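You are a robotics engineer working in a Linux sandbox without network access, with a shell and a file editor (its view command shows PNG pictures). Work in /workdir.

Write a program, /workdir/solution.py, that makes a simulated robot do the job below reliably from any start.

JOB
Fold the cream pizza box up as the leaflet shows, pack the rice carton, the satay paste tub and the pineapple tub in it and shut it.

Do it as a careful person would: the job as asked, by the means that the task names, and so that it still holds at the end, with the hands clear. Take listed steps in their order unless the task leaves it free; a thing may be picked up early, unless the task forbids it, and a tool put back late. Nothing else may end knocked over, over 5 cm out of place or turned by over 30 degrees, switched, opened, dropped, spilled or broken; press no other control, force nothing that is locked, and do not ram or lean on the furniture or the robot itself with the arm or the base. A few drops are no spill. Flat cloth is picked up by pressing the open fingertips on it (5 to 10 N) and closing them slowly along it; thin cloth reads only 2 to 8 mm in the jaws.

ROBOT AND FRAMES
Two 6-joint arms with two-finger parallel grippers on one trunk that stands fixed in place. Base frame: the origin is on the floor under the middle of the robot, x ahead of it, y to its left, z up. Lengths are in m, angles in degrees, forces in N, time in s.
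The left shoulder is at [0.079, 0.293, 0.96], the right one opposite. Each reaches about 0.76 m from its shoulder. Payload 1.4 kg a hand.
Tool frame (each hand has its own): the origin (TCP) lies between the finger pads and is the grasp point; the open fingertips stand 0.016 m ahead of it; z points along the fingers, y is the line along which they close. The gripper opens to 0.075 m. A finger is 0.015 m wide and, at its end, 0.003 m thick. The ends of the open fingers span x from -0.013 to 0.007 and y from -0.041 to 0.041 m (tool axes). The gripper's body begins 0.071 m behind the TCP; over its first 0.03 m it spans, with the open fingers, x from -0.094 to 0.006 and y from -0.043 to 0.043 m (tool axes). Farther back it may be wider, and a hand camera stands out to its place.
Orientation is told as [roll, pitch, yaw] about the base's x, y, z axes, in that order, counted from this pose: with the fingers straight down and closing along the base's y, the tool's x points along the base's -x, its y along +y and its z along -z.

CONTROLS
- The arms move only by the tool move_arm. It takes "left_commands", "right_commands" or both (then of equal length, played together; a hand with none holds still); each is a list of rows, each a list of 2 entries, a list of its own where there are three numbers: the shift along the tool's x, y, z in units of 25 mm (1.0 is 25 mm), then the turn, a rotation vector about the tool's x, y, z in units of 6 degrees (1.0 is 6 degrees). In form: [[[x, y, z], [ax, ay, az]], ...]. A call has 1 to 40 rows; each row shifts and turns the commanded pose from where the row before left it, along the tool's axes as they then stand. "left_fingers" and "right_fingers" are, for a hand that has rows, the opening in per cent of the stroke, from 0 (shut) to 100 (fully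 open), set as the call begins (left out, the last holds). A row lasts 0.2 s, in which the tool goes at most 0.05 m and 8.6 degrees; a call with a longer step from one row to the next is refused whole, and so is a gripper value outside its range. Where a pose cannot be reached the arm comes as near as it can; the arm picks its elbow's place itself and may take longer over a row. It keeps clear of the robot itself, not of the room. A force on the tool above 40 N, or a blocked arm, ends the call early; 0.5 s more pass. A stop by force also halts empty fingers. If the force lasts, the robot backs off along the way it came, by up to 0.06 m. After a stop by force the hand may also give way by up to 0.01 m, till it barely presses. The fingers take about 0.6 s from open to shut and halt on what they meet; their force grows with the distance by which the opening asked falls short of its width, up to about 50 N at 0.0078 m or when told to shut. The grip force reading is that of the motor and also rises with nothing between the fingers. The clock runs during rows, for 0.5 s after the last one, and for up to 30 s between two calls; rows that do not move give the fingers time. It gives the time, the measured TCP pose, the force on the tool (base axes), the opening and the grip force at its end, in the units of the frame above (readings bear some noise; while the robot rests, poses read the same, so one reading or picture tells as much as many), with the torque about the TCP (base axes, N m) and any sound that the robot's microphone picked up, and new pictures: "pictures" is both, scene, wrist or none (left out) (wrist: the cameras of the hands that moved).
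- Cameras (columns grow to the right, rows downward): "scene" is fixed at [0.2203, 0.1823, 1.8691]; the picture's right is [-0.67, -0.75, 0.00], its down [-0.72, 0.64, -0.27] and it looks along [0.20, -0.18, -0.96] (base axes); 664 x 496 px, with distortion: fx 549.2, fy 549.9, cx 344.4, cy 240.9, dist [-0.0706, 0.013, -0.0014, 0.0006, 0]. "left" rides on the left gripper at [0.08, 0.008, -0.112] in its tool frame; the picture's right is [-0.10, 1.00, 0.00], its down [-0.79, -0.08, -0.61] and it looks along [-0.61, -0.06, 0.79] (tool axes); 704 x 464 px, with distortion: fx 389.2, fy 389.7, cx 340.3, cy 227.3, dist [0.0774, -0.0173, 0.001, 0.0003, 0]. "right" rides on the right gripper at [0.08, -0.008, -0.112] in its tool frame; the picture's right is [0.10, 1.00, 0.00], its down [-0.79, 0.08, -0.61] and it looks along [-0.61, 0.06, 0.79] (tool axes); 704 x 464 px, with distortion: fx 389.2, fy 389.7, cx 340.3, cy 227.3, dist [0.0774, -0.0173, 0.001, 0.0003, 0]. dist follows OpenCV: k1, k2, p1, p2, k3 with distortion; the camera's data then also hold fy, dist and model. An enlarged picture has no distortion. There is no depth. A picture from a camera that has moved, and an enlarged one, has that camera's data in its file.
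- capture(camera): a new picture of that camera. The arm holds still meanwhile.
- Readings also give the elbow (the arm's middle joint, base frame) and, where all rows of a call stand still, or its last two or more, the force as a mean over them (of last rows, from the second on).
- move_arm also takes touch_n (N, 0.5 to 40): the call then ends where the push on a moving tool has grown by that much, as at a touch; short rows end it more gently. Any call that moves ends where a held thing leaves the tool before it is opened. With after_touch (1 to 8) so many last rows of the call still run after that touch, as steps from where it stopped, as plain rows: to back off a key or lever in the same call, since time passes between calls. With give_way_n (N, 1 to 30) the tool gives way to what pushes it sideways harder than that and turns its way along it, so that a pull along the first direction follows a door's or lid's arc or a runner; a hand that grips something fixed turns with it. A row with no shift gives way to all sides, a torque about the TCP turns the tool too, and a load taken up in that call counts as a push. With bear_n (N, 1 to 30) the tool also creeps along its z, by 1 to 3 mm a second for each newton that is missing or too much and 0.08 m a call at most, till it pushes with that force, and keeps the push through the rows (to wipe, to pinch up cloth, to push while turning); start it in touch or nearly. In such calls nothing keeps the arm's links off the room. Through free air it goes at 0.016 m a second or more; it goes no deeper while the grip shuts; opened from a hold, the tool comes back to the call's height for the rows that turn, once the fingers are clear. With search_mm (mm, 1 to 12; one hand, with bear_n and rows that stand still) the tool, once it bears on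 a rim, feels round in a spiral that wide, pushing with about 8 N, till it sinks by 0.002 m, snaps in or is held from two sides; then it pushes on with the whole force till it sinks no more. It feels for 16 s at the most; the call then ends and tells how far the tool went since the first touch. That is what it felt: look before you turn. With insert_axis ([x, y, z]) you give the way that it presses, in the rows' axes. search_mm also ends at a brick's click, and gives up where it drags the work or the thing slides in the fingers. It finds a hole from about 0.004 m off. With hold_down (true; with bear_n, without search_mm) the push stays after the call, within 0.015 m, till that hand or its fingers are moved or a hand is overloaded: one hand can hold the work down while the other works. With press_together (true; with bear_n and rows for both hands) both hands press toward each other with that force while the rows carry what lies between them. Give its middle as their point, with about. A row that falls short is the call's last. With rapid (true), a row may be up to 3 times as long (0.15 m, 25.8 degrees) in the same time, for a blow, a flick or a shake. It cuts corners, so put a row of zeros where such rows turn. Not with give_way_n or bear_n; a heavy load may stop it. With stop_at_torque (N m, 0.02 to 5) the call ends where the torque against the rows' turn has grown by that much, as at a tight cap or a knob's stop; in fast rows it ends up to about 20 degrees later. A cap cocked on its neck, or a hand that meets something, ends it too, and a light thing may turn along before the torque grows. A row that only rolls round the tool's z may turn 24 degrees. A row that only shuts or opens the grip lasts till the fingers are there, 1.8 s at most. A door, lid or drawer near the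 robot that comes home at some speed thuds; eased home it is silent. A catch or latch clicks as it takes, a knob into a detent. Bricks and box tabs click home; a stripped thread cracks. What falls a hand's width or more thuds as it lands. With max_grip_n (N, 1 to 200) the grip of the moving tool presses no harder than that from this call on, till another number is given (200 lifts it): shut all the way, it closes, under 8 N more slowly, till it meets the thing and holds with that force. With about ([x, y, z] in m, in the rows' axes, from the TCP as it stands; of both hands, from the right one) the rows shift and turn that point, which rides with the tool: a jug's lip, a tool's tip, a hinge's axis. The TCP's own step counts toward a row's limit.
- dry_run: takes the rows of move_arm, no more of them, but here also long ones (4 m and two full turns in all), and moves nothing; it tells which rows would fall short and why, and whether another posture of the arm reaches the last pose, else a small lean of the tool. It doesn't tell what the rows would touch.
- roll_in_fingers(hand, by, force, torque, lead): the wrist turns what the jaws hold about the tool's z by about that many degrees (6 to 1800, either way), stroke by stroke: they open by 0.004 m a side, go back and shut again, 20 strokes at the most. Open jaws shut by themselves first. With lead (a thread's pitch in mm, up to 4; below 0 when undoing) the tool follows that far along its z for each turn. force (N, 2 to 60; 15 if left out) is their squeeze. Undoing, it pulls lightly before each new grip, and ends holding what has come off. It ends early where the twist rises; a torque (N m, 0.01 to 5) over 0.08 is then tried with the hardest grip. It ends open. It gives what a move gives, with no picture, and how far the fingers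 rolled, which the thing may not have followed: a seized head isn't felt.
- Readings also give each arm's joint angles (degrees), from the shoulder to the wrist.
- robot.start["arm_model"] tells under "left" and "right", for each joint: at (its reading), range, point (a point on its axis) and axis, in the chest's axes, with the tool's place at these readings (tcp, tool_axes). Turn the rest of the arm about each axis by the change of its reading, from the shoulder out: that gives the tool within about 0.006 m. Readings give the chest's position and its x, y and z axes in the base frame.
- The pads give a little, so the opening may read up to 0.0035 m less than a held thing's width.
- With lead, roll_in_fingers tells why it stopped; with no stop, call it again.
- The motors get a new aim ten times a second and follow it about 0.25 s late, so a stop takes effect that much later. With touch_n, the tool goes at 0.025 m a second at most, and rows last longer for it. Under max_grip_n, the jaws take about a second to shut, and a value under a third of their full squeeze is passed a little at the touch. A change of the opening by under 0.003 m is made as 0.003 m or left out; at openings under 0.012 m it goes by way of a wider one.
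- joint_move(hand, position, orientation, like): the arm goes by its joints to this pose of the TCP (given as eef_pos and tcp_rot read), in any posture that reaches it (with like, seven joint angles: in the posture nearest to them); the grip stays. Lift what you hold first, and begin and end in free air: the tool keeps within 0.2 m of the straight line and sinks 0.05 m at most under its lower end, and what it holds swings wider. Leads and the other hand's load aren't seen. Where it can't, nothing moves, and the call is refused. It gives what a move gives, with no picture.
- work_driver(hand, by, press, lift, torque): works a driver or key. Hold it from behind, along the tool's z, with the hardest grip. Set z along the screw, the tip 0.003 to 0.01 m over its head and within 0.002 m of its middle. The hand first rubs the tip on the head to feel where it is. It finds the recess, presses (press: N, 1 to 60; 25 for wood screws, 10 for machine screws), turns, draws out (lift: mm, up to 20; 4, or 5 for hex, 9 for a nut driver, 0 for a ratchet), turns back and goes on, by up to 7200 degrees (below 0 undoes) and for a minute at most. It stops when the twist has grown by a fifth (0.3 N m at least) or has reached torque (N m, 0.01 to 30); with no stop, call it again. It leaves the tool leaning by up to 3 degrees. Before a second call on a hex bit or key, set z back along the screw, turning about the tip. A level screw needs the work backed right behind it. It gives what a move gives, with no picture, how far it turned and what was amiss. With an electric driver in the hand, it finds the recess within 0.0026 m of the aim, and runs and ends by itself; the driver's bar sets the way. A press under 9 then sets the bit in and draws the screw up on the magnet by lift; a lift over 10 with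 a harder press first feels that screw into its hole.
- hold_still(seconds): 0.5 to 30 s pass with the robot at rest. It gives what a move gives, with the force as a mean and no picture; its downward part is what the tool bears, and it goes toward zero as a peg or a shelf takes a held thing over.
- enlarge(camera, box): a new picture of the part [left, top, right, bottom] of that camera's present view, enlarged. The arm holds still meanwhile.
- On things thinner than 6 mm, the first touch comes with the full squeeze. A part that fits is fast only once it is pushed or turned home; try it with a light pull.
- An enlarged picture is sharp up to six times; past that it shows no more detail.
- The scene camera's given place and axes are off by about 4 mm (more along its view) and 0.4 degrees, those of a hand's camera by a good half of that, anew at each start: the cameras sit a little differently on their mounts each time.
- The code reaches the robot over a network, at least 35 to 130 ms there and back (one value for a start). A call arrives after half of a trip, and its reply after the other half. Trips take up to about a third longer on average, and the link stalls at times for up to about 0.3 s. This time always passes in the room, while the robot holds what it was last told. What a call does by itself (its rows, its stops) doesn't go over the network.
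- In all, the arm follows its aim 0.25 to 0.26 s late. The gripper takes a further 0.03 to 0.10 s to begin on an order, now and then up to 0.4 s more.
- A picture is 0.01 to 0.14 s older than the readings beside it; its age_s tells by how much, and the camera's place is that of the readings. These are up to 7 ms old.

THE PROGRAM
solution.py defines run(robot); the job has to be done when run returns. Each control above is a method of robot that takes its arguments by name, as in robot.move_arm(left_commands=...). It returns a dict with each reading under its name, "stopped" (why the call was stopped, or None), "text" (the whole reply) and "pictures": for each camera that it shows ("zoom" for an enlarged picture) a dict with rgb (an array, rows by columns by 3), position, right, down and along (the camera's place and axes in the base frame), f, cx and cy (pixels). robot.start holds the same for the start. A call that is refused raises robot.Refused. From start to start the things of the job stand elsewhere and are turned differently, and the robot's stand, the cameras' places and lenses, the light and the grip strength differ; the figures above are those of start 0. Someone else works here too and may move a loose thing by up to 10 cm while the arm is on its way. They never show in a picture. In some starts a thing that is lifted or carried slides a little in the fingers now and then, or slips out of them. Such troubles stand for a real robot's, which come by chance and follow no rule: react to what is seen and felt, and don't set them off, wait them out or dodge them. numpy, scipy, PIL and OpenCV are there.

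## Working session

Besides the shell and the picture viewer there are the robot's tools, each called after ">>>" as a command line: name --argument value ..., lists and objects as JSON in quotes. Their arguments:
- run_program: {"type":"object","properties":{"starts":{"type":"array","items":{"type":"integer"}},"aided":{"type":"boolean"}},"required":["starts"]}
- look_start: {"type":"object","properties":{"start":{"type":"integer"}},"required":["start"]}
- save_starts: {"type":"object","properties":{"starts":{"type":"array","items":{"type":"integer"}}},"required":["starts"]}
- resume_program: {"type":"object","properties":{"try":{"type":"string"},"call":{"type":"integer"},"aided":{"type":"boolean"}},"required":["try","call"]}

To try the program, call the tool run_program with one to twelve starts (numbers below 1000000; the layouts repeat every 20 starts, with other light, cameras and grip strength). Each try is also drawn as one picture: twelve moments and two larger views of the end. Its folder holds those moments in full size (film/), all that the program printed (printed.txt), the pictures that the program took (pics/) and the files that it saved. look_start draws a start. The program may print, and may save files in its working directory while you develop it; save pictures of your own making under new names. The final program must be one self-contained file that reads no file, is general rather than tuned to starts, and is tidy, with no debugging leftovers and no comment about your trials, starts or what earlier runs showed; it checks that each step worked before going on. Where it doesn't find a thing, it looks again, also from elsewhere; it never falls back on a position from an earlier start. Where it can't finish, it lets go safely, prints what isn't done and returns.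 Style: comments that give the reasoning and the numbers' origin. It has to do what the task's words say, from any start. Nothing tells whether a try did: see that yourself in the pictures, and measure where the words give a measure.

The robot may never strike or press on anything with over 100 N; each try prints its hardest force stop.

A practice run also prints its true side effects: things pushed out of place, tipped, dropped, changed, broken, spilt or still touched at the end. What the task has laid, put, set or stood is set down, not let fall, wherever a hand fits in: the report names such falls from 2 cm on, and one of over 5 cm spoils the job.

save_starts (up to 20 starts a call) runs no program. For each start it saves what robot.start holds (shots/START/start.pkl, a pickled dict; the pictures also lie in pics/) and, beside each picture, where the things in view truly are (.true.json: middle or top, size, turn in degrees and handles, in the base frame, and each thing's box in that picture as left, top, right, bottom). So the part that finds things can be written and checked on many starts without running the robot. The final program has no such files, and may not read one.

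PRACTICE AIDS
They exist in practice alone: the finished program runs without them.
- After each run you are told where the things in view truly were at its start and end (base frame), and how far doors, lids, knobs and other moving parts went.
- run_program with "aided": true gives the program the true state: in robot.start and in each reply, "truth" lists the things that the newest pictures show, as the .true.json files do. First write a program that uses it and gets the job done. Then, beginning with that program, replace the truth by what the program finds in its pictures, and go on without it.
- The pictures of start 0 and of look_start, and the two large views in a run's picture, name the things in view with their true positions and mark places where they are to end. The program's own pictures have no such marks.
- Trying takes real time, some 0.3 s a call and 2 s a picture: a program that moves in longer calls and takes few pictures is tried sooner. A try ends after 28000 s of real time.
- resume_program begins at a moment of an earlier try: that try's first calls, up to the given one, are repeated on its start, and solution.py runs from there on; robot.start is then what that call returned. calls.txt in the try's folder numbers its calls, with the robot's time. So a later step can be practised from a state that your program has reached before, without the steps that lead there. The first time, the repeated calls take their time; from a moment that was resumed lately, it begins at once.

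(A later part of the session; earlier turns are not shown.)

```bash
cd /workdir; cat src/c_arm.py src/d_cam.py src/e_cal.py
```

```text
# ---------------------------------------------------------------------------------------------------- the arms

STROKE = 0.075              # the gripper's full opening, m
YIELD = 0.0006              # m/N by which a loaded fingertip trails even its reading, as the hand's camera shows
NO_FORCE = np.zeros(3)


class Aim:
    """A true pose of the tool, and the force with which its point tip is to push there."""

    def __init__(self, p, R, force=NO_FORCE, tip=TIP):
        self.p, self.R, self.force, self.tip = p, R, force, tip

    @classmethod
    def at(cls, point, R, force=NO_FORCE, tip=TIP):
        """The pose that puts tip at this point."""
        return cls(point - apply(R, tip), R, force, tip)

    @property
    def point(self):
        return self.p + apply(self.R, self.tip)

    def off(self, shift=0.0, force=NO_FORCE):
        """The same posture, shifted, with another force (none if left out)."""
        return Aim(self.p + shift, self.R, force, self.tip)

    def back(self, distance):
        """Drawn back along the fingers."""
        return self.off(-self.R[..., 2] * distance)


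def bend(q, side, errors):
    """True minus read joint angles: a zero error for each joint, and a sag in step with the hand's weight on it."""
    return errors[:6] + errors[6:12] * Posture(side, q).torques(-10 * UP, A([-0.044, 0, -0.1]))


def line(start, end, step, swing=8.3):
    """Poses from start (left out) to end, at most step and swing apart."""
    (p, R), (q, Q) = start, end
    w = turned(R, Q)
    n = int(max(norm(q - p) / step, norm(w) / swing)) + 1
    return [(p + (q - p) * k / n, R @ turn(w * k / n)) for k in range(1, n + 1)]


class Arm:
    """One arm, led in true coordinates. It has no force sensor, but its joints are springs of known stiffness, so a
    push is made by commanding a pose beyond the contact."""

    def __init__(self, rig, name):
        self.rig, self.name, self.side = rig, name, SIDE[name]
        self.errors = np.zeros(18)      # see bend(); the last six are those of the camera's mount
        self.trim = np.zeros(6)         # what the joints' friction asks for at present
        self.command, self.in_step = self.read_pose(), False
        self.aim, self.busy = Aim(*self.command), False     # busy: it holds something and has to stay

    @property
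    def other(self):
        return self.rig.right if self is self.rig.left else self.rig.left

    def read(self, what):
        return np.asarray(self.rig.reply[f'{self.name}_{what}'])

    def read_pose(self):
        return self.read('eef_pos'), Rotation.from_euler('xyz', self.read('tcp_rot'), degrees=True).as_matrix() @ DOWN

    def joints(self):
        """The true joint angles."""
        q = ik(self.side, *self.read_pose())[0]
        return q + bend(q, self.side, self.errors)

    def now(self):
        posture = Posture(self.side, self.joints())
        return Aim(posture.p, posture.R, tip=self.aim.tip)

    def bodies(self):
        """Capsules of the arm as it stands and as it is commanded: move_arm keeps clear of both."""
        q = A([self.joints(), ik(self.side, *self.command)[0]])
        return Posture(self.side, q).capsules(self.read('finger_gap'))

    def order(self, aim):
        """The pose to command for an aim."""
        q = ik(self.side, aim.p, aim.R)[0]
        q = q - bend(q, self.side, self.errors) + self.trim + Posture(self.side, q).pull(aim.force, aim.tip)
        posture = Posture(self.side, np.clip(q, Q_MIN - 1.5, Q_MAX + 1.5))
        return posture.p, posture.R

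    def move(self, *aims, opening=None, step=0.03, rest=0, **options):
        self.rig.move({self: aims}, {} if opening is None else {self: opening}, step, rest, **options)

    def grip(self, opening, aim=None, rest=3, **options):
        """Sets the fingers and returns the opening reached. Card that yields between them is told as a lost hold
        and ends the call; that is no mishap here, so the call is made again."""
        for _ in range(4):
            try:
                self.move(aim or self.aim, opening=opening, step=0.01, rest=rest, **options)
                break
            except LostHold:
                continue
        return float(self.read('finger_gap'))

    def settle(self, rounds=2, within=0.0008):
        """In free air: takes out what friction has left between the aim and the arm."""
        for _ in range(rounds):
            now = self.now()
            if norm(now.point - self.aim.point) < within and norm(turned(now.R, self.aim.R)) < 0.7:
                break
            self.trim = np.clip(self.trim + 0.8 * (ik(self.side, self.aim.p, self.aim.R)[0] - self.joints()), -2, 2)
            self.move(self.aim)

    def lead(self, aims, within=0.003, tries=3, most=14.0):
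        """Through aims against a resistance that is only roughly known: at each, the command is advanced by what the
        tip still lacks, as long as the push stays under most (N). Returns what it lacks at the last."""
        resting = self.trim
        for aim in aims:
            aim = aim.off(aim.force * YIELD, aim.force)
            q = ik(self.side, aim.p, aim.R)[0]
            posture = Posture(self.side, q)
            for _ in range(tries):
                self.move(aim, step=0.02)
                trim = self.trim + 0.7 * (q - self.joints())
                torques = STIFFNESS * np.radians(trim + posture.pull(aim.force, aim.tip))
                if norm(np.linalg.solve(posture.J.T, torques)[:3]) < max(most, norm(aim.force) + 3):
                    self.trim = trim
                lack = norm(self.now().point - aim.point)
                if lack < within:
                    break
        self.trim = resting
        return lack

    def get_in_step(self):
        """Rows are relative, so the commanded pose has to be known exactly; joint_move sets it outright."""
        p, R = self.command
        q = np.insert(ik(self.side, p, R)[0], 2, 0)
        rot = Rotation.from_matrix(R @ DOWN).as_euler('xyz', degrees=True)
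        self.rig.reply = self.rig.robot.joint_move(hand=self.name, position=p.tolist(), orientation=rot.tolist(),
                                                   like=q.tolist())
        self.in_step = True


class Rig:
    """The robot: both arms, the last reply and what the microphone has heard."""

    def __init__(self, robot):
        self.robot, self.reply, self.clicks = robot, robot.start, 0
        self.left, self.right = self.arms = Arm(self, 'left'), Arm(self, 'right')

    def move(self, ways, openings, step=0.03, rest=0, **options):
        """Leads one arm or both through their aims, and lets rest more rows pass there."""
        poses = {}
        for arm, aims in ways.items():
            poses[arm] = [arm.command]
            for aim in aims:
                poses[arm] += line(poses[arm][-1], arm.order(aim), step)
            arm.aim = aims[-1]
        for arm, opening in openings.items():
            options[arm.name + '_fingers'] = float(np.clip(opening / STROKE * 100, 0, 100))
        count = max(len(p) for p in poses.values()) - 1 + rest
        for first in range(0, count, 40):
            self._play({arm: (p + p[-1:] * count)[first + 1:min(first + 40, count) + 1] for arm, p in poses.items()},
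                       options)

    def _play(self, poses, options):
        rows = {arm.name + '_commands': [[((q - p) @ R / 0.025).tolist(), (turned(R, Q) / 6).tolist()]
                                         for (p, R), (q, Q) in zip([arm.command] + way, way)]
                for arm, way in poses.items()}
        self.reply = self.robot.move_arm(**rows, **options)
        text, stopped = self.reply['text'], self.reply['stopped']
        self.clicks += sum(row.count('click') for row in text.splitlines() if row.startswith('heard'))
        for arm, way in poses.items():
            arm.command = arm.read_pose() if stopped else way[-1]
            arm.in_step &= arm.name + ' hand out of reach' not in text
        if stopped:
            raise (LostHold if 'left the tool' in stopped else Setback)(stopped)
        for way, angle in re.findall(r'short by ([\d.]+) m and ([\d.]+) degrees', text):
            if float(way) > 0.005 or float(angle) > 4:      # less than that is within the joints' give
                raise Setback('an arm fell short of its way')

    def wait(self, seconds):
        self.reply = self.robot.hold_still(seconds=seconds)


# ----------------------------------------------------------------------------------------------------- cameras

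class Camera:
    """A lens and its pose; the columns of R are the picture's right, down and line of sight."""

    def __init__(self, picture, position, R):
        self.picture, self.position, self.R = picture, position, R
        self.size = A(picture['rgb'].shape[1::-1])

    @classmethod
    def told(cls, picture):
        R = Rotation.from_matrix(A([picture['right'], picture['down'], picture['along']]).T).as_matrix()
        return cls(picture, A(picture['position'], float), R)

    def nudged(self, by):
        """Shifted (mm) and turned (degrees) in its own axes."""
        return Camera(self.picture, self.position + self.R @ by[:3] / 1000, self.R @ turn(by[3:]))

    def project(self, points):
        """Pixels of the points; those behind the camera or far off its axis land well outside the picture."""
        v, lens = (points - self.position) @ self.R, self.picture
        z = np.maximum(v[..., 2], 0.5 * np.hypot(v[..., 0], v[..., 1]) + 1e-6)
        x, y = v[..., 0] / z, v[..., 1] / z
        k1, k2, p1, p2, _ = lens.get('dist', np.zeros(5))
        r = x * x + y * y
        gain = 1 + k1 * r + k2 * r * r
        x, y = x * gain + 2 * p1 * x * y + p2 * (r + 2 * x * x), y * gain + p1 * (r + 2 * y * y) + 2 * p2 * x * y
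        return np.stack([lens['f'] * x + lens['cx'], lens.get('fy', lens['f']) * y + lens['cy']], -1)

    def sees(self, pixels, border=3):
        return ((pixels > border) & (pixels < self.size - 1 - border)).all(-1)

    def cover(self, solids, grow):
        """Mask of what these convex solids hide."""
        mask = np.zeros(self.size[::-1], np.uint8)
        for corners in solids:
            corners = corners[(corners - self.position) @ self.R[:, 2] > 0.01]
            if len(corners) > 2:
                cv2.fillConvexPoly(mask, cv2.convexHull(self.project(corners).astype(np.int32)), 1)
        return cv2.dilate(mask, np.ones((2 * grow + 1,) * 2, np.uint8)) > 0


def hand_solids(p, R, gap, parts=1):
    """Corner points of both fingers with their carriages, of the rail, and of the first parts of the palm."""
    finger = np.vstack([FINGER, block((-96, 13), (0, 31), (-45, -68))]) / 1000 + Y * gap / 2
    palm = [block((-94, 10), (-50, 50), (-66, -90))] + PALM[1:parts]
    return [p + v @ R.T for v in [finger, finger * [1, -1, 1]] + [v / 1000 for v in palm]]


TRUNK = block((-0.1, 0.165), (-0.45, 0.45), (0.8, 0.865))     # the plate that the arms stand on

# Hues as log(red/green), log(blue/green), counted from the table's own, which takes out a camera's colour cast.
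CARD_HUE, BOARD_HUE, LABEL_HUE = (0.24, -0.03), (0.43, -0.24), (0.18, 0.08)


class View:
    """A picture, sorted into table, card and the rest. solids is what of the robot may be in the way."""

    def __init__(self, camera, solids, tint=None):
        self.camera, self.open = camera, ~camera.cover(solids, 6)
        rgb = cv2.GaussianBlur(camera.picture['rgb'].astype(np.float32), (0, 0), 0.8) + 2
        hue = np.log(rgb[..., ::2] / rgb[..., 1:2])
        lit = self.open & (rgb[..., 1] > 22) & (rgb.max(-1) < 254)
        if tint is None:            # the table is the greenest large surface
            green = hue[lit & (abs(hue + 0.17) < 0.19).all(-1)]
            tint = np.median(green[green[:, 0] <= np.percentile(green[:, 0], 25)], 0) if len(green) else A([-.14, -.18])
        like = hue[lit & (abs(hue - tint) < 0.06).all(-1)]
        self.tint = np.median(like, 0) if len(like) > 5000 else tint
        self.hue, self.light = hue - self.tint, np.log(rgb[..., 1])
        red, blue = np.moveaxis(self.hue, -1, 0)
        self.table = lit & (abs(red) < 0.11) & (abs(blue) < 0.14)
        self.card = lit & (red > 0.15) & (red < 0.38) & (blue < 0.02) & (blue > -0.25)
        # Red beyond the table's share is nil on the table, sunlit or shaded, and mixes linearly across an edge.
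        beyond = (rgb[..., 0] * np.exp(-self.tint[0]) - rgb[..., 1]) / np.expm1(CARD_HUE[0])
        self.rise = self._slope(beyond) / cv2.GaussianBlur(rgb[..., 1], (0, 0), 5)[..., None]
        self.shade = self._slope(self.light)

    @staticmethod
    def _slope(image):
        return np.stack([cv2.Sobel(image.astype(np.float32), cv2.CV_32F, *d, scale=1 / 8) for d in ((1, 0), (0, 1))], -1)

    def like(self, hue, within):
        return self.open & (norm(self.hue - hue) < within)

    def read(self, image, pixels):
        """The image at these pixels; nil outside it."""
        flat = pixels.reshape(-1, 2).astype(np.float32)
        flat = np.resize(flat, (len(flat) // 1000 + 1, 1000, 2))
        values = cv2.remap(image.astype(np.float32, copy=False), flat, None, cv2.INTER_LINEAR)
        return values.reshape(-1, *image.shape[2:])[:pixels.size // 2].reshape(pixels.shape[:-1] + image.shape[2:])

    def edge(self, pixels, normals):
        """How clearly card ends at these pixels against the table, and how clearly the shade changes there."""
        against_table = -dot(self.read(self.rise, pixels), normals) * self.read(self.table, pixels + 4 * normals)
        return np.maximum(against_table, 0) / 0.12, abs(dot(self.read(self.shade, pixels), normals)) / 0.07


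def contour(box, camera, names):
    """The named panels' edges as this camera sees them: points, pixels, outward normals in the picture, whether
    each is an outline (a crease is one only where both its panels lie to the same side), and its panel."""
    parts = []
    for name in names:
        flat, inward, crease = EDGES[name]
        (R, o), parent = box.placed(name), box.placed(PANELS[name].parent)[0]
        points = o[..., None, :] + flat @ np.swapaxes(R, -1, -2) / 1000
        own, beside = inward @ np.swapaxes(R, -1, -2), -inward @ np.swapaxes(parent, -1, -2)
        face, sight = R[..., None, :, 2], unit(points - camera.position)
        out = unit(np.cross(np.cross(own, face), sight))
        out *= -col(np.sign(dot(out, own)))
        outline = ~crease | (dot(out, beside) < -0.15)
        # A cut face that looks up is lit and counts as card; one that looks sideways is nearly black and does not.
        counted = np.where(dot(own, sight) > 0, np.clip(0.25 - own[..., 2], 0, 1), 1)
        points = points + np.where(col(crease), out, face * col(np.sign(dot(out, face)) * (2 * counted - 1))) * CARD / 2000
        parts.append(np.broadcast_arrays(points, out, col(outline), col([CREASES.index(name)] * len(flat))))
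    shape = np.broadcast_shapes(*(p[0].shape[:-2] for p in parts))
    points, out, outline, panel = (np.concatenate([np.broadcast_to(v, shape + v.shape[-2:]) for v in column], -2)
                                   for column in zip(*parts))
    pixels = camera.project(points)
    return points, pixels, unit(camera.project(points + out / 1000) - pixels + 1e-9), outline[..., 0], panel[..., 0]


def in_sight(view, box, points, pixels, names=PANELS):
    seen = view.camera.sees(pixels, 6) & (view.read(view.open, pixels) > 0.5) & (points[..., 2] > TABLE - 0.003)
    seen[seen] = ~box.hides(view.camera.position, points[seen], names)
    return seen


def support(views, box, names, still):
    """How well the pictures bear out the named panels: about 1 for each edge point that is where the box has it,
    below 0 where there is no edge or bare table; still is the box whose other panels may hide them. Also
    returns how many points were in sight."""
    score = count = 0
    for view in views:
        points, pixels, normals, outline, _ = contour(box, view.camera, names)
        seen = outline & in_sight(view, still, points, pixels, [n for n in PANELS if box is still or n not in names])
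        colour, shade = view.edge(pixels, normals)
        bare = view.read(view.table, pixels - 3 * normals) * view.read(view.table, pixels - normals)
        found = np.maximum(np.minimum(colour, 1), 0.8 * np.minimum(shade, 1) * (1 - bare))
        score, count = score + (seen * (found - 0.35 - 0.5 * bare)).sum(-1), count + seen.sum(-1)
    return score, count


def scan(views, box, ranges):
    """Tries all angles of one crease, or of a few in a row, within the ranges given, and keeps the best."""
    names = family(next(iter(ranges)))
    values = []
    for name, (low, high) in ranges.items():        # steps that move the farthest edge by 2.5 mm
        panel = PANELS[name]
        lever = max(norm(np.cross(PANELS[n].points - panel.pivot, panel.axis)).max() for n in family(name))
        values.append(steps(low, high, np.degrees(2.5 / lever)))
    tried = dict(zip(ranges, grid(*values)))
    score = np.concatenate([support(views, box.bent({n: v[i:i + 200] for n, v in tried.items()}), names, box)[0]
                            for i in range(0, len(tried[names[0]]), 200)])
    return box.bent({name: v[score.argmax()] for name, v in tried.items()})


def refine(views, box, free, place, slack, reaches=(5, 3, 2, 2), shades=True):
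    """Gauss-Newton fit of the box's edges to the pictures'.

    free: the creases that may turn, with the spread (degrees) of their prior; place: that of x, y, yaw and tilt;
    slack: that of each camera's pose (mm, degrees). reaches: how far (pixels) edges are sought, round by round.
    Returns the box, the cameras, the number of edge points that fit, and the information matrix.
    """
    spread = np.r_[list(free.values()), place, np.tile(np.repeat(slack, 3), len(views))] + 1e-9
    first, n, x = box, len(free), np.zeros(len(spread))
    cameras = [view.camera for view in views]
    for reach in reaches:
        rows, misses = [], []
        for k, (view, camera) in enumerate(zip(views, cameras)):
            points, pixels, normals, outline, panel = contour(box, camera, CREASES)
            seen = outline & view.camera.sees(pixels, 6) & (view.read(view.open, pixels) > 0.5)
            seen[seen] = ~box.hides(camera.position, points[seen])
            points, pixels, normals, panel = points[seen], pixels[seen], normals[seen], panel[seen]
            offsets = np.arange(-reach - 1.5, reach + 1.6, 0.5)
            colour, shade = view.edge(pixels[:, None] + normals[:, None] * col(offsets), normals[:, None])
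            strength = np.where(col(colour.max(1, initial=0) > 0.6), colour, shade * shades)
            best = (np.minimum(strength, 2 + strength / 5) * np.exp(-(offsets / (reach + 1)) ** 2)).argmax(1)
            peak = strength ** 4 * (abs(offsets - col(offsets[best])) < 1.6)
            found = strength[np.arange(len(best)), best] > 0.6
            pull = np.stack([dot(camera.project(points + d * 1e-4) - pixels, normals) for d in np.eye(3)], -1) * 1e4

            def swing(axis, through):       # pixels per degree
                return np.radians(dot(pull, np.cross(axis, points - through)))

            J = np.zeros((len(points), len(x)))
            for i, name in enumerate(free):
                J[:, i] = swing(box.along(name, PANELS[name].axis), box.at(name, PANELS[name].pivot)) * \
                    np.isin(panel, [CREASES.index(m) for m in family(name)])
            J[:, n:n + 4] = np.c_[pull[:, :2], swing(UP, box.frame.origin), swing(box.frame.ex, box.frame.at(0, -88, 0))]
            J[:, n + 4 + 6 * k:][:, :6] = -np.c_[pull @ camera.R / 1000, A([swing(a, camera.position)
                                                                           for a in camera.R.T]).T]
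            rows.append(J[found])
            misses.append(dot(peak[found], offsets) / peak[found].sum(1))
        J, miss, change = np.vstack(rows) * spread, np.concatenate(misses), np.zeros(len(x))
        for _ in range(4):      # neighbouring points err alike, so each counts as if good to 1.5 pixels only
            weight = 1 / (1 + ((miss - J @ change) / (0.3 * reach)) ** 2) / max(1.5, reach / 2) ** 2
            information = J.T @ (J * col(weight))
            change = np.linalg.solve(information + np.eye(len(x)), J.T @ (weight * miss) - x / spread)
        x = x + change * spread
        box = Box(Frame(*first.frame.place + x[n:n + 4]), first.angles).bent({m: first[m] + d for m, d in zip(free, x)})
        cameras = [view.camera.nudged(d) for view, d in zip(views, x[n + 4:].reshape(-1, 6))]
    return box, cameras, int((abs(miss - J @ change) < 1).sum()), information / np.outer(spread, spread)

# ------------------------------------------------------------------------------------------------- calibration
# The hands and their cameras lie up to some degrees from where they are read. The flat blank is a pattern of known
# shape, so pictures of it from many postures tell each arm's errors, and with them where its fingertips truly are.

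ERROR_SPREAD = np.r_[[2.5] * 6, 0.1, 0.4, 0.6, 1.0, 0.6, 0.3, [2.2] * 3, [0.22] * 3]    # prior, from the robot's data
SCENE_SPREAD = A([4, 4, 8, 0.4, 0.4, 0.4])
VIEW_NOISE = A([0.6] * 3 + [0.1] * 3)       # mm, degrees: what the error model leaves unexplained in one posture


def carried(camera, start, end):
    """The camera after what it rides on has gone from the pose start to end."""
    Q = end[1] @ start[1].T
    return Camera(camera.picture, end[0] + Q @ (camera.position - start[0]), Q @ camera.R)


def difference(a, b):
    return np.r_[(b.position - a.position) @ a.R * 1000, turned(a.R, b.R)]


class Shot:
    """A picture with what is needed to work out its camera's true pose."""

    def __init__(self, picture, arm):
        self.told, self.arm = Camera.told(picture), arm
        self.q = ik(arm.side, *arm.read_pose())[0] if arm else None

    def camera(self, errors):
        if not self.arm:
            return self.told.nudged(errors)
        hand = Posture(self.arm.side, A([self.q, self.q + bend(self.q, self.arm.side, errors)]))
        return carried(self.told, *zip(hand.p, hand.R)).nudged(errors[12:])


def aim_at_blank(view, box):
    """The camera turned so that the flat blank falls where the picture has it (tried in steps of 1.5 degrees)."""
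    points, pixels, normals, outline, _ = contour(box, view.camera, CREASES)
    ahead = outline & (unit(points - view.camera.position) @ view.camera.R[:, 2] > 0.55)
    points, normals = points[ahead][::3], normals[ahead][::3]
    signal = cv2.GaussianBlur(1.0 * view.card - view.table, (0, 0), 4)
    turns = np.stack(grid(*[np.arange(-r, r + 1, 1.5) for r in (12, 12, 10.5)]), -1)
    R, eye = view.camera.R, view.camera.position
    pixels = view.camera.project(eye + (points - eye) @ R @ turn(turns) @ R.T)
    inside, outside = (view.read(signal, pixels + d * normals) for d in (-8, 8))
    score = np.minimum(inside, -outside).sum(1)
    return view.camera.nudged(np.r_[0, 0, 0, turns[score.argmax()]])


def sight_blank(view, box, rough):
    """The camera's pose as the flat blank shows it and that pose's weight, or None if too little of it fits."""
    if rough:
        view.camera = aim_at_blank(view, box)
    _, (camera,), fitting, information = refine([view], box, {}, (0, 0, 0, 0), (20, 4),
                                                (12, 8, 5, 3, 2, 2) if rough else (6, 4, 2, 2), shades=False)
    points, pixels, _, outline, _ = contour(box, camera, CREASES)
    if fitting < max(50, 0.55 * (outline & in_sight(view, box, points, pixels)).sum()):
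        return None
    covariance = np.linalg.inv(information[4:, 4:] + 1e-5 * np.eye(6)) + np.diag(VIEW_NOISE ** 2)
    return camera, np.linalg.cholesky(np.linalg.inv(covariance)).T


def fit_errors(rig, sightings):
    """Both arms' errors, the scene camera's and the blank's places, from (shot, blank's frame, camera, weight)."""
    frames = list({id(s[1]): s[1] for s in sightings}.values())
    spread = np.r_[ERROR_SPREAD, ERROR_SPREAD, SCENE_SPREAD, [0.05, 0.05, 5] * len(frames)]

    def split(x):
        x = x * spread
        return ({rig.left: x[:18], rig.right: x[18:36], None: x[36:42]},
                [f.moved(*d) for f, d in zip(frames, x[42:].reshape(-1, 3))])

    def misses(x):
        errors, moved = split(x)
        out = [x]
        for shot, frame, camera, weight in sightings:
            truly = moved[frames.index(frame)]
            seen = carried(camera, (frame.origin, frame.R), (truly.origin, truly.R))
            miss = weight @ difference(seen, shot.camera(errors[shot.arm]))
            out.append(miss / np.sqrt(1 + norm(miss) / 6))      # one bad picture must not spoil the rest
        return np.concatenate(out)

    return split(least_squares(misses, np.zeros(len(spread)), max_nfev=15, ftol=1e-4).x)
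```

```bash
cd /workdir; cat src/f_room.py src/g_route.py src/h_bench.py src/h_bench2.py
```

```text
# ---------------------------------------------------------------------------------------------------- the room

class Chart:
    """A square of the table as cells seen from above, for finding things that may be anywhere in it."""

    def __init__(self, middle, half, cell):
        self.cell, self.middle, offsets = cell, A(middle[:2]), np.arange(-half, half + 1e-6, cell)
        self.xy = self.middle + np.stack(np.meshgrid(offsets, offsets, indexing='ij'), -1)

    def read(self, view, image, height):
        return view.read(image, view.camera.project(np.dstack([self.xy, np.full(self.xy.shape[:2], height)])))

    def fused(self, views, image_of, height):
        """The mean over the views that see each cell; nil where none does."""
        total = sum(self.read(view, image_of(view) * view.open, height) for view in views)
        return total / np.maximum(sum(self.read(view, view.open, height) for view in views), 0.5)

    def patch(self, shapes, grow=0.0):
        """Mask of these convex outlines (m, about its middle), or of a ring of this width round them."""
        size = int((max(abs(shape[:, :2]).max() for shape in shapes) + grow) / self.cell) + 2
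        inside = np.zeros((2 * size + 1,) * 2, np.uint8)
        for shape in shapes:
            corners = ((shape[:, 1::-1] / self.cell + size) * 16).round().astype(np.int32)
            cv2.fillConvexPoly(inside, cv2.convexHull(corners), 1, shift=4)
        return (inside == 0) & (cv2.distanceTransform(1 - inside, cv2.DIST_L2, 3) <= grow / self.cell) if grow else inside

    def mean(self, signal, shapes, ring=0.0):
        """For each cell, the signal's mean under the shapes (or the ring round them) when they are put there."""
        patch = self.patch(shapes, ring).astype(np.float32)
        return cv2.filter2D(signal, -1, patch / patch.sum(), borderType=cv2.BORDER_CONSTANT)

    def within(self, distance):
        return norm(self.xy - self.middle) < distance

    def best(self, score_at, yaws, allowed):
        """The best score in the maps that score_at gives for each yaw, and its place, to a fraction of a cell."""
        allowed = np.pad(allowed[1:-1, 1:-1], 1)
        score, yaw = max(((score_at(yaw), yaw) for yaw in yaws), key=lambda tried: tried[0][allowed].max())
        i, j = np.unravel_index(np.where(allowed, score, -9).argmax(), score.shape)
        shift = [np.clip((c - a) / (2 * max(2 * b - a - c, 1e-6)), -0.5, 0.5)
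                 for a, b, c in (score[i - 1:i + 2, j], score[i, j - 1:j + 2])]
        return float(score[i, j]), Frame(*self.xy[i, j] + self.cell * A(shift), yaw)


def strip(x, y, yaw):
    return block(x, y, (0,)) @ turn(UP, yaw).T


def seek_box(views, box, swing, within):
    """Finds the box, folded as it is, within this distance and turn of where it was. Returns it and a score to 1."""
    chart, level = Chart(box.frame.place, min(within + 0.36, 0.7), 0.004), TABLE + CARD / 1000
    signals = [chart.read(view, 1.0 * view.card - view.table, level) for view in views]

    def score_at(yaw):
        solids, total = box.put(box.frame.moved(dyaw=yaw)).solids(), 0
        for view, signal in zip(views, signals):
            eye = view.camera.position
            shadows = [(eye + (s - eye) * col((eye[2] - level) / np.maximum(eye[2] - s[:, 2], (eye[2] - level) / 2)))
                       [:, :2] - chart.middle for s in solids]
            total = total + chart.mean(signal, shadows) - chart.mean(signal, shadows, 0.025)
        return total / (2 * len(views))

    score, found = chart.best(score_at, np.arange(-swing, swing + 1, 3), chart.within(within))
    return box.put(Frame(*found.place + [0, 0, *box.frame.place[2:]])), score


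class Item:
    """A thing to pack. It is found by the white label on its top, and told from the others by the hue round it."""

    def __init__(self, name, size, label, rim, spot):
        self.name, self.size, self.label, self.rim, self.spot = name, A(size), label, A(rim), spot
        self.round = size[0] == size[1]
        self.frame, self.foot, self.packed = None, TABLE + BOARD_SIZE[2], False

    def seek(self, view, near, within, foot):
        """Its place in one view, were it standing at the height foot, and a score up to 1."""
        chart, top = Chart(near, within + 0.07, 0.002), foot + self.size[2]
        blue, seen = chart.read(view, view.light + view.hue[..., 1], top), chart.read(view, view.open, top)
        hue = chart.read(view, view.hue, top)

        def score_at(yaw):
            label = [self.label @ turn(UP, yaw).T]
            contrast = chart.mean(blue, label) - chart.mean(blue, label, 0.005)
            off_hue = np.maximum(norm(chart.mean(hue, label) - LABEL_HUE) - 0.1, 0) * 4 + \
                np.maximum(norm(chart.mean(hue, label, 0.005) - self.rim) - 0.25, 0) * 3
            return np.tanh(contrast / 0.7) - off_hue - 2 * np.maximum(0.95 - chart.mean(seen, label, 0.005), 0)

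        allowed = chart.within(within)
        score, frame = chart.best(score_at, [0] if self.round else np.arange(0, 180, 6), allowed)
        return (score, frame) if self.round else chart.best(score_at, frame.place[2] + np.arange(-4, 5), allowed)


# Sizes (m) and hues as the pictures show them. The spots (box frame, mm) leave 16 mm or more between the things.
BOARD_SIZE, LEAFLET_SIZE, LEAFLET_LEAN = A([0.15, 0.25, 0.009]), A([0.193, 0.42, 0.265]), 20
TUB_LABEL = heading(np.arange(0, 360, 15)) * 0.0185
ITEMS = [('rice carton', (0.11, 0.05, 0.03), block((-0.047, 0.047), (-0.018, 0.018), (0,)), (-0.1, -0.25), (0, 38)),
         ('satay paste tub', (0.052, 0.052, 0.033), TUB_LABEL, (0.48, -0.05), (-34, -32)),
         ('pineapple tub', (0.052, 0.052, 0.033), TUB_LABEL, (0.4, -0.85), (34, -32))]


def block_gap(points, frame, size, foot=TABLE):
    """Distance of points from an upright block."""
    beyond = abs(frame.local(points) / 1000 - UP * (foot - TABLE + size[2] / 2)) - size / 2
    return norm(np.maximum(beyond, 0)) + np.minimum(beyond.max(-1), 0)


class Room:
    """What lies round the box. Edge and leaflet are frames whose x points away from the robot."""

    def __init__(self):
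        self.edge = self.board = None
        self.leaflet = Frame(0.46, 0, 0)        # till it is seen, the arms keep to the near part of their reach
        self.items = [Item(*item) for item in ITEMS]

    def survey(self, views, blank):
        """Finds the table's near edge, the leaflet's foot and the board; returns what is still missing."""
        chart = Chart((0.5, 0.05), 0.6, 0.004)
        table = np.max([chart.read(view, view.table & view.open, TABLE) for view in views], 0)
        paper = chart.fused(views, lambda view: 1.0 - view.like(BOARD_HUE, 0.11) - 2.0 * view.table, TABLE)
        flat = blank.frame.local(np.dstack([chart.xy, np.full(table.shape, TABLE)]))
        paper[np.max([panel.depth(flat) for panel in PANELS.values()], 0) > -6] = -0.5
        wood = chart.fused(views, lambda view: 1.0 * view.like(BOARD_HUE, 0.11) - view.table, TABLE + BOARD_SIZE[2])

        def edge(yaw):
            return chart.mean(table, [strip((0, 0.04), (-0.35, 0.35), yaw)]) - \
                3 * chart.mean(table, [strip((-0.06, -0.004), (-0.35, 0.35), yaw)])

        def leaflet(yaw):       # paper behind the line, table in front of it and at both its ends
            half = LEAFLET_SIZE[1] / 2
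            ends = [strip((0, 0.03), (s * (half + 0.02), s * (half + 0.05)), yaw) for s in (-1, 1)]
            return 0.5 * chart.mean(paper, [strip((0.002, 0.04), (-half, half), yaw)]) - \
                0.3 * chart.mean(paper, [strip((-0.03, -0.002), (-half, half), yaw)]) - 0.2 * chart.mean(paper, ends)

        def board(yaw):
            outline = [strip(*np.outer(BOARD_SIZE[:2], (-0.5, 0.5)), yaw)]
            return (chart.mean(wood, outline) - chart.mean(wood, outline, 0.015)) / 2

        missing, ahead = [], chart.xy[..., 0]       # the wall behind the table is beyond reach, and is left out
        for name, score_at, yaws, allowed, least in (
                ('edge', edge, np.arange(-3, 4), ahead < 0.45, 0.2),
                ('leaflet', leaflet, np.arange(-24, 25, 1.5), (ahead > 0.4) & (ahead < 0.85), 0.55),
                ('board', board, np.arange(0, 180, 3), chart.within(0.55), 0.55)):
            score, frame = chart.best(score_at, yaws, allowed)
            if score > least:
                setattr(self, name, frame)
            else:
                missing.append(name)
        return missing

    def gap(self, points, but=None):
        """Distance of points from the leaflet (taken as endless sideways), the board and the things but one."""
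        x, _, z = np.moveaxis(self.leaflet.local(points) / 1000, -1, 0)
        gaps = [np.maximum(z * sind(LEAFLET_LEAN) - x * cosd(LEAFLET_LEAN), z - LEAFLET_SIZE[2])]
        gaps += [block_gap(points, self.board, BOARD_SIZE)] if self.board else []
        gaps += [block_gap(points, item.frame, item.size, item.foot) for item in self.items
                 if item.frame and item is not but and not item.packed]
        return np.min(gaps, 0)

    def box_gap(self, box):
        """Least distance of the box from all that, and from the trunk's plate."""
        points = box.cloud()
        return min(self.gap(points).min(), block_gap(points, Frame(0, 0, 0), A([0.33, 0.9, 0.07]), 0.8).min())

    def inside(self, points):
        """How far points lie inside the table's edge."""
        return self.edge.local(points)[..., 0] / 1000


# ------------------------------------------------------------------------------------------ ways through the air

ROOMY = 0.03                # m kept from everything on a fast move: the arm trails and sags by a centimetre or two
PACE = A([6, 6, 7, 7.5, 7.5, 7.5])      # about how far each joint turns in a row, degrees
NO_LOAD = np.zeros((0, 3))


class Space:
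    """What one arm has to keep clear of, with its fingers at this opening and these points (tool frame) in them."""

    def __init__(self, arm, room, box, opening, load=NO_LOAD):
        self.arm, self.room, self.opening, self.load = arm, room, opening, load
        self.other = arm.other.bodies()
        self.card = cKDTree(box.raised() if box else NO_LOAD)

    def measure(self, q):
        """The clearance at each posture, and the beads that stand for the arm there."""
        posture = Posture(self.arm.side, q)
        capsules = posture.capsules(self.opening)
        points = np.concatenate([beads(capsules), posture.p[:, None] + self.load @ np.swapaxes(posture.R, 1, 2)], 1)
        gap = np.min([self.room.gap(points), points[..., 2] - TABLE - CARD / 1000,
                      self.card.query(points, distance_upper_bound=0.1)[0]], 0)
        gap = (gap - np.r_[BEAD_RADIUS, np.zeros(len(self.load))]).min(1)
        sound = abs(ik(self.arm.side, posture.p, posture.R)[0] - q).max(1) < 1      # not folded back over the shoulder
        return np.min([gap, arms_gap(capsules[:, None], self.other).min(1), trunk_gap(capsules) + ROOMY / 2,
                       np.where(sound, 1, -1)], 0), points

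    def route(self, start, goal, rng):
        """Corners of the quickest clear way in joint space, or None. Near its ends it may be as tight as they are."""
        ends = A([start, goal])
        end_gaps, end_points = self.measure(ends)

        def clear(q):
            gap, points = self.measure(q)
            away = norm(points[:, None] - end_points).max(-1)
            return gap > np.minimum((end_gaps - 0.003 + 0.2 * away).min(1), ROOMY)

        at = Posture(self.arm.side, ends)
        near = [at.p + UP * up - at.R[..., 2] * back for up, back in ((0.05, 0), (0.11, 0), (0, 0.06), (0.05, 0.06))]
        near, margin = ik(self.arm.side, np.vstack(near), np.tile(at.R, (4, 1, 1)))
        spread = rng.normal(size=(150, 6)) * [25, 20, 25, 25, 20, 30] * rng.random((150, 1)) * 1.5
        loose = np.clip(start + (goal - start) * rng.random((150, 1)) + [0, -8, -4, 8, 0, 0] + spread, Q_MIN, Q_MAX)
        loose = loose[Posture(self.arm.side, loose).R[:, 2, 2] < (-0.7 if len(self.load) else -0.2)]
        nodes = np.vstack([near[margin > 0], loose])
        nodes = np.vstack([ends, nodes[clear(nodes)][:45]])
        cost, checked = (abs(nodes[:, None] - nodes) / PACE).max(-1) + 1.5, set()
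        for _ in range(250):
            total, before = dijkstra(cost, indices=1, return_predecessors=True)
            if np.isinf(total[0]):
                break
            path = [0]
            while path[-1] != 1:
                path.append(before[path[-1]])
            for i, j in zip(path, path[1:]):
                if (i, j) not in checked and not clear(np.linspace(nodes[i], nodes[j], int(cost[i, j] * 2.5))).all():
                    cost[i, j] = cost[j, i] = np.inf
                    break
                checked.add((i, j))
            else:
                return nodes[path]
        return None


def paced(side, corners):
    """Aims along these corners, each a little less than a row's limit (50 mm, 8.6 degrees) from the last."""
    aims = []
    for a, b in zip(corners, corners[1:]):
        fine = Posture(side, np.linspace(a, b, 60))
        swing = np.degrees(Rotation.from_matrix(np.swapaxes(fine.R[:-1], 1, 2) @ fine.R[1:]).magnitude())
        rows = np.r_[0, np.maximum(norm(np.diff(fine.p, axis=0)) / 0.044, swing / 7.8).cumsum()]
        share = np.interp(np.linspace(0, rows[-1], int(rows[-1]) + 2)[1:], rows, np.linspace(0, 1, 60))
        taken = Posture(side, a + (b - a) * col(share))
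        aims += map(Aim, taken.p, taken.R)
    return aims


def rest_aim(arm):
    """High and out to its own side: clear of the other arm and of the scene camera's view."""
    return Aim(A([0.25, 0.43 * arm.side, 1.0]), turn(UP, 35 * arm.side) @ DOWN)


# ------------------------------------------------------------------------------------------ moving and looking

class Bench:
    """The robot with all that it knows: the room, the box and its own errors."""

    def __init__(self, robot):
        self.rig, self.room, self.box = Rig(robot), Room(), None
        self.left, self.right = self.arms = self.rig.arms
        self.rng = np.random.default_rng(0)
        self.scene, self.scene_errors = Camera.told(robot.start['pictures']['scene']), np.zeros(6)
        self.tints, self.sightings = {}, []
        self.grip = self.held_at = self.load = None     # how and where the tray is held; the item being carried
        self.mounts = {arm: carried(Camera.told(robot.start['pictures'][arm.name]), arm.read_pose(),
                                    (np.zeros(3), np.eye(3))) for arm in self.arms}
        self.fingers = {arm: mount.cover(hand_solids(np.zeros(3), np.eye(3), STROKE), 10)
                        for arm, mount in self.mounts.items()}

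    def go(self, arm, aim, opening, load=NO_LOAD):
        """Takes an arm through the air to an aim; the other, if idle and in the way, goes to rest first."""
        if not arm.in_step:
            arm.get_in_step()
        goal, other = ik(arm.side, aim.p, aim.R)[0], arm.other
        for last_try in (other.busy, True):
            space = Space(arm, self.room, self.box, opening, load)
            free = last_try or arms_gap(Posture(arm.side, goal).capsules(opening), space.other).min() > ROOMY
            corners = space.route(np.clip(arm.joints(), Q_MIN, Q_MAX), goal, self.rng) if free else None
            if corners is not None:
                break
            if last_try:
                raise Setback(f'no clear way for the {arm.name} arm')
            with self.staying(arm):
                self.go(other, rest_aim(other), float(other.read('finger_gap')))
        arm.trim = np.zeros(6)
        arm.move(*paced(arm.side, corners)[:-1], aim, opening=None if len(load) else opening, step=0.049)

    @staticmethod
    @contextmanager
    def staying(arm):
        was, arm.busy = arm.busy, True
        try:
            yield
        finally:
            arm.busy = was

    def take(self, arm=None, of=None):
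        """A picture from an arm's camera, or from the scene camera, enlarged to the points of."""
        name, robot = arm.name if arm else 'scene', self.rig.robot
        if of is None:
            picture = robot.capture(camera=name)['pictures'][name]
        else:
            pixels, size = self.scene.nudged(self.scene_errors).project(of), self.scene.size
            half = size * min(((np.ptp(pixels, axis=0) + 40) / size).max(), 1) / 2
            middle = np.clip((pixels.min(0) + pixels.max(0)) / 2, half, size - half)
            part = np.r_[middle - half, middle + half].astype(int).tolist()
            picture = robot.enlarge(camera=name, box=part)['pictures']['zoom']
        shot, solids = Shot(picture, arm), [TRUNK]
        for each in self.arms:
            posture, gap = Posture(each.side, each.joints()), each.read('finger_gap')
            solids += hand_solids(posture.p, posture.R, gap, 1 if each is arm else len(PALM))
            solids += [(ends[:, None] + radius * block(*[(-1, 1)] * 3)).reshape(-1, 3) for ends, radius, link in
                       zip(posture.capsules(gap), CAPSULE_RADIUS, CAPSULE_LINK) if link != 3 and each is not arm]
        view = View(shot.camera(arm.errors if arm else self.scene_errors), solids, self.tints.get(name))
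        view.shot, self.tints[name] = shot, view.tint
        return view

    def viewpoints(self, arm, points, reach=(0.2, 0.4), height=0.0):
        """Clear postures from which the arm's camera sees the points; how well (to 1); where the camera then is."""
        a, b, c, d, e, f = self.rng.random((6, 2500))
        mount, steep = self.mounts[arm], col(35 + 53 * a)
        sight = heading(360 * b) * cosd(steep) - UP * sind(steep)
        eye = points.mean(0) - sight * col(np.interp(c, (0, 1), reach))
        # The fingers hide the picture's lower part, so the middle of the points is put above that of the picture.
        R = axes(sight, heading(360 * d)) @ turn(np.c_[-22 * e, 30 * f - 15, 0 * e]) @ mount.R.T
        p = eye - R @ mount.position
        q, margin = ik(arm.side, p, R)
        keep = (margin > 8) & (p[:, 2] > TABLE + height) & (R[:, 2, 2] < -0.3)
        p, R, q, eye = p[keep], R[keep], q[keep], eye[keep]
        keep = Space(arm, self.room, self.box, STROKE).measure(q)[0] > ROOMY + 0.005
        p, R, q, eye = p[keep], R[keep], q[keep], eye[keep]
        points = points[::len(points) // 60 + 1]
        pixels, rays = mount.project((points - p[:, None]) @ R), points - eye[:, None]
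        column, row = np.moveaxis(np.clip(pixels.astype(int), 0, mount.size - 1), -1, 0)
        seen = mount.sees(pixels, 15) & ~self.fingers[arm][row, column] & (unit(rays)[..., 2] < -0.4)
        if self.box:
            seen &= ~self.box.hides(eye[:, None], points + 0 * rays)
        return q, (seen * np.minimum(0.28 / norm(rays), 1)).mean(1), eye

    def visit(self, arm, q):
        posture = Posture(arm.side, q)
        self.go(arm, Aim(posture.p, posture.R), STROKE)
        return self.take(arm)

    def glance(self, arm, points, unlike=(), **options):
        """A picture of the points from a good place close by, not in the scene camera's way nor like these views."""
        q, worth, eye = self.viewpoints(arm, points, **options)
        if not len(q):
            return self.take(arm)
        middle, arm_beads = points.mean(0), beads(Posture(arm.side, q).capsules(STROKE))
        in_the_way = segment_gap(arm_beads, arm_beads, middle, self.scene.position).min(1)
        worth = worth - 0.008 * (abs(q - arm.joints()) / PACE).max(1) - 1.5 * np.maximum(0.14 - in_the_way, 0)
        for view in unlike:
            worth -= 0.5 * np.maximum(1 - norm(unit(eye - middle) - unit(view.camera.position - middle)) / 0.7, 0)
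        return self.visit(arm, q[worth.argmax()])

    def tour(self, arm, points, count):
        """Pictures of the points from postures as unlike each other as may be."""
        q, worth, _ = self.viewpoints(arm, points, (0.22, 0.5), 0.11)
        good = np.argsort(-worth)[:max(30, (worth > 0.6 * worth.max(initial=0)).sum())]
        chosen = list(good[:1])
        while 0 < len(chosen) < count:
            unlike = norm((q[good, None] - q[chosen]) / [30, 30, 30, 30, 25, 70]).min(1)
            chosen.append(good[np.argmax(unlike * worth[good])])
        views = []
        while chosen:
            chosen.sort(key=lambda k: -(abs(q[k] - arm.joints()) / PACE).max())
            views.append(self.visit(arm, q[chosen.pop()]))
        return views

    def calibrate(self, count, rough):
        """Both arms tour the flat blank; the errors are then fitted to these and all earlier sightings of it."""
        rim = np.vstack([self.box.at(name, flat[~crease]) for name, (flat, _, crease) in EDGES.items()])
        views = []
        for arm in self.arms:
            self.go(arm.other, rest_aim(arm.other), STROKE)
            views += [self.take(of=rim)] if arm is self.left else []
            views += self.tour(arm, rim, count)
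        earlier = self.sightings
        for first in (rough, False):
            found = [(view.shot, self.box.frame, sight_blank(view, self.box, first)) for view in views]
            self.sightings = earlier + [(shot, frame, *sight) for shot, frame, sight in found if sight]
            errors, frames = fit_errors(self.rig, self.sightings)
            self.left.errors, self.right.errors, self.scene_errors = errors[self.left], errors[self.right], errors[None]
            if len(self.sightings) > len(earlier):
                self.box = Box(frames[-1])
            for view in views:
                view.camera = view.shot.camera(errors[view.shot.arm])
        return views

    def find_blank(self):
        view = self.take()
        box, score = seek_box([view], Box(Frame(0.4, 0.1, 0)), 180, 0.45)
        self.box = refine([view], box, {}, (0.01, 0.01, 3, 0), (0, 0), shades=False)[0]

    def find_room(self, views):
        for attempt in range(4):
            missing = self.room.survey(views, self.box)
            if attempt and not missing:
                break
            board = self.room.board or Frame(0.42, -0.2, 0)
            views.append(self.glance(self.right, board.at(block((-70, 0, 70), (-120, -60, 0, 60, 120), (30,))), views[-1:]))
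        else:
            raise GiveUp('finding the ' + ' and '.join(missing))
        for item in self.room.items:
            item.frame = self.room.board
            if not any(self.spot(item, view, 0.2) for view in views[::-1][:3]):
                item.frame = None

    def spot(self, item, view, within):
        score, frame = item.seek(view, item.frame.origin, within, item.foot)
        if score > 0.5:
            item.frame = frame
        return score > 0.5

    def find(self, item):
        raise GiveUp('finding the ' + item.name)

    def confirm(self, arm):
        pass

    def views_of(self, box, names):
        """Pictures of the named panels: two from the hands that are free, and the scene camera's."""
        points = np.vstack([box.at(name, EDGES[name][0]) for name in names])
        free, views = [arm for arm in self.arms if not arm.busy], []
        free.sort(key=lambda arm: -arm.now().point[2])
        for arm in (free * 2)[:2]:
            views.append(self.glance(arm, points, views))
        return views + [self.take(of=box.cloud())]

    def look(self, *doubts):
        self.box = self.box.bent({name: values[1] for doubt in doubts for name, values in doubt.items()})
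        named = [name for doubt in doubts for name in doubt]
        names = list(dict.fromkeys([m for name in named for m in family(name)] * 1 + ['side-', 'side+', 'front', 'back']))
        self.box = self.track(self.views_of(self.box, names if named else CREASES), self.box, doubts)

    def track(self, views, box, doubts):
        return box

    def look_afresh(self):
        self.look()
```

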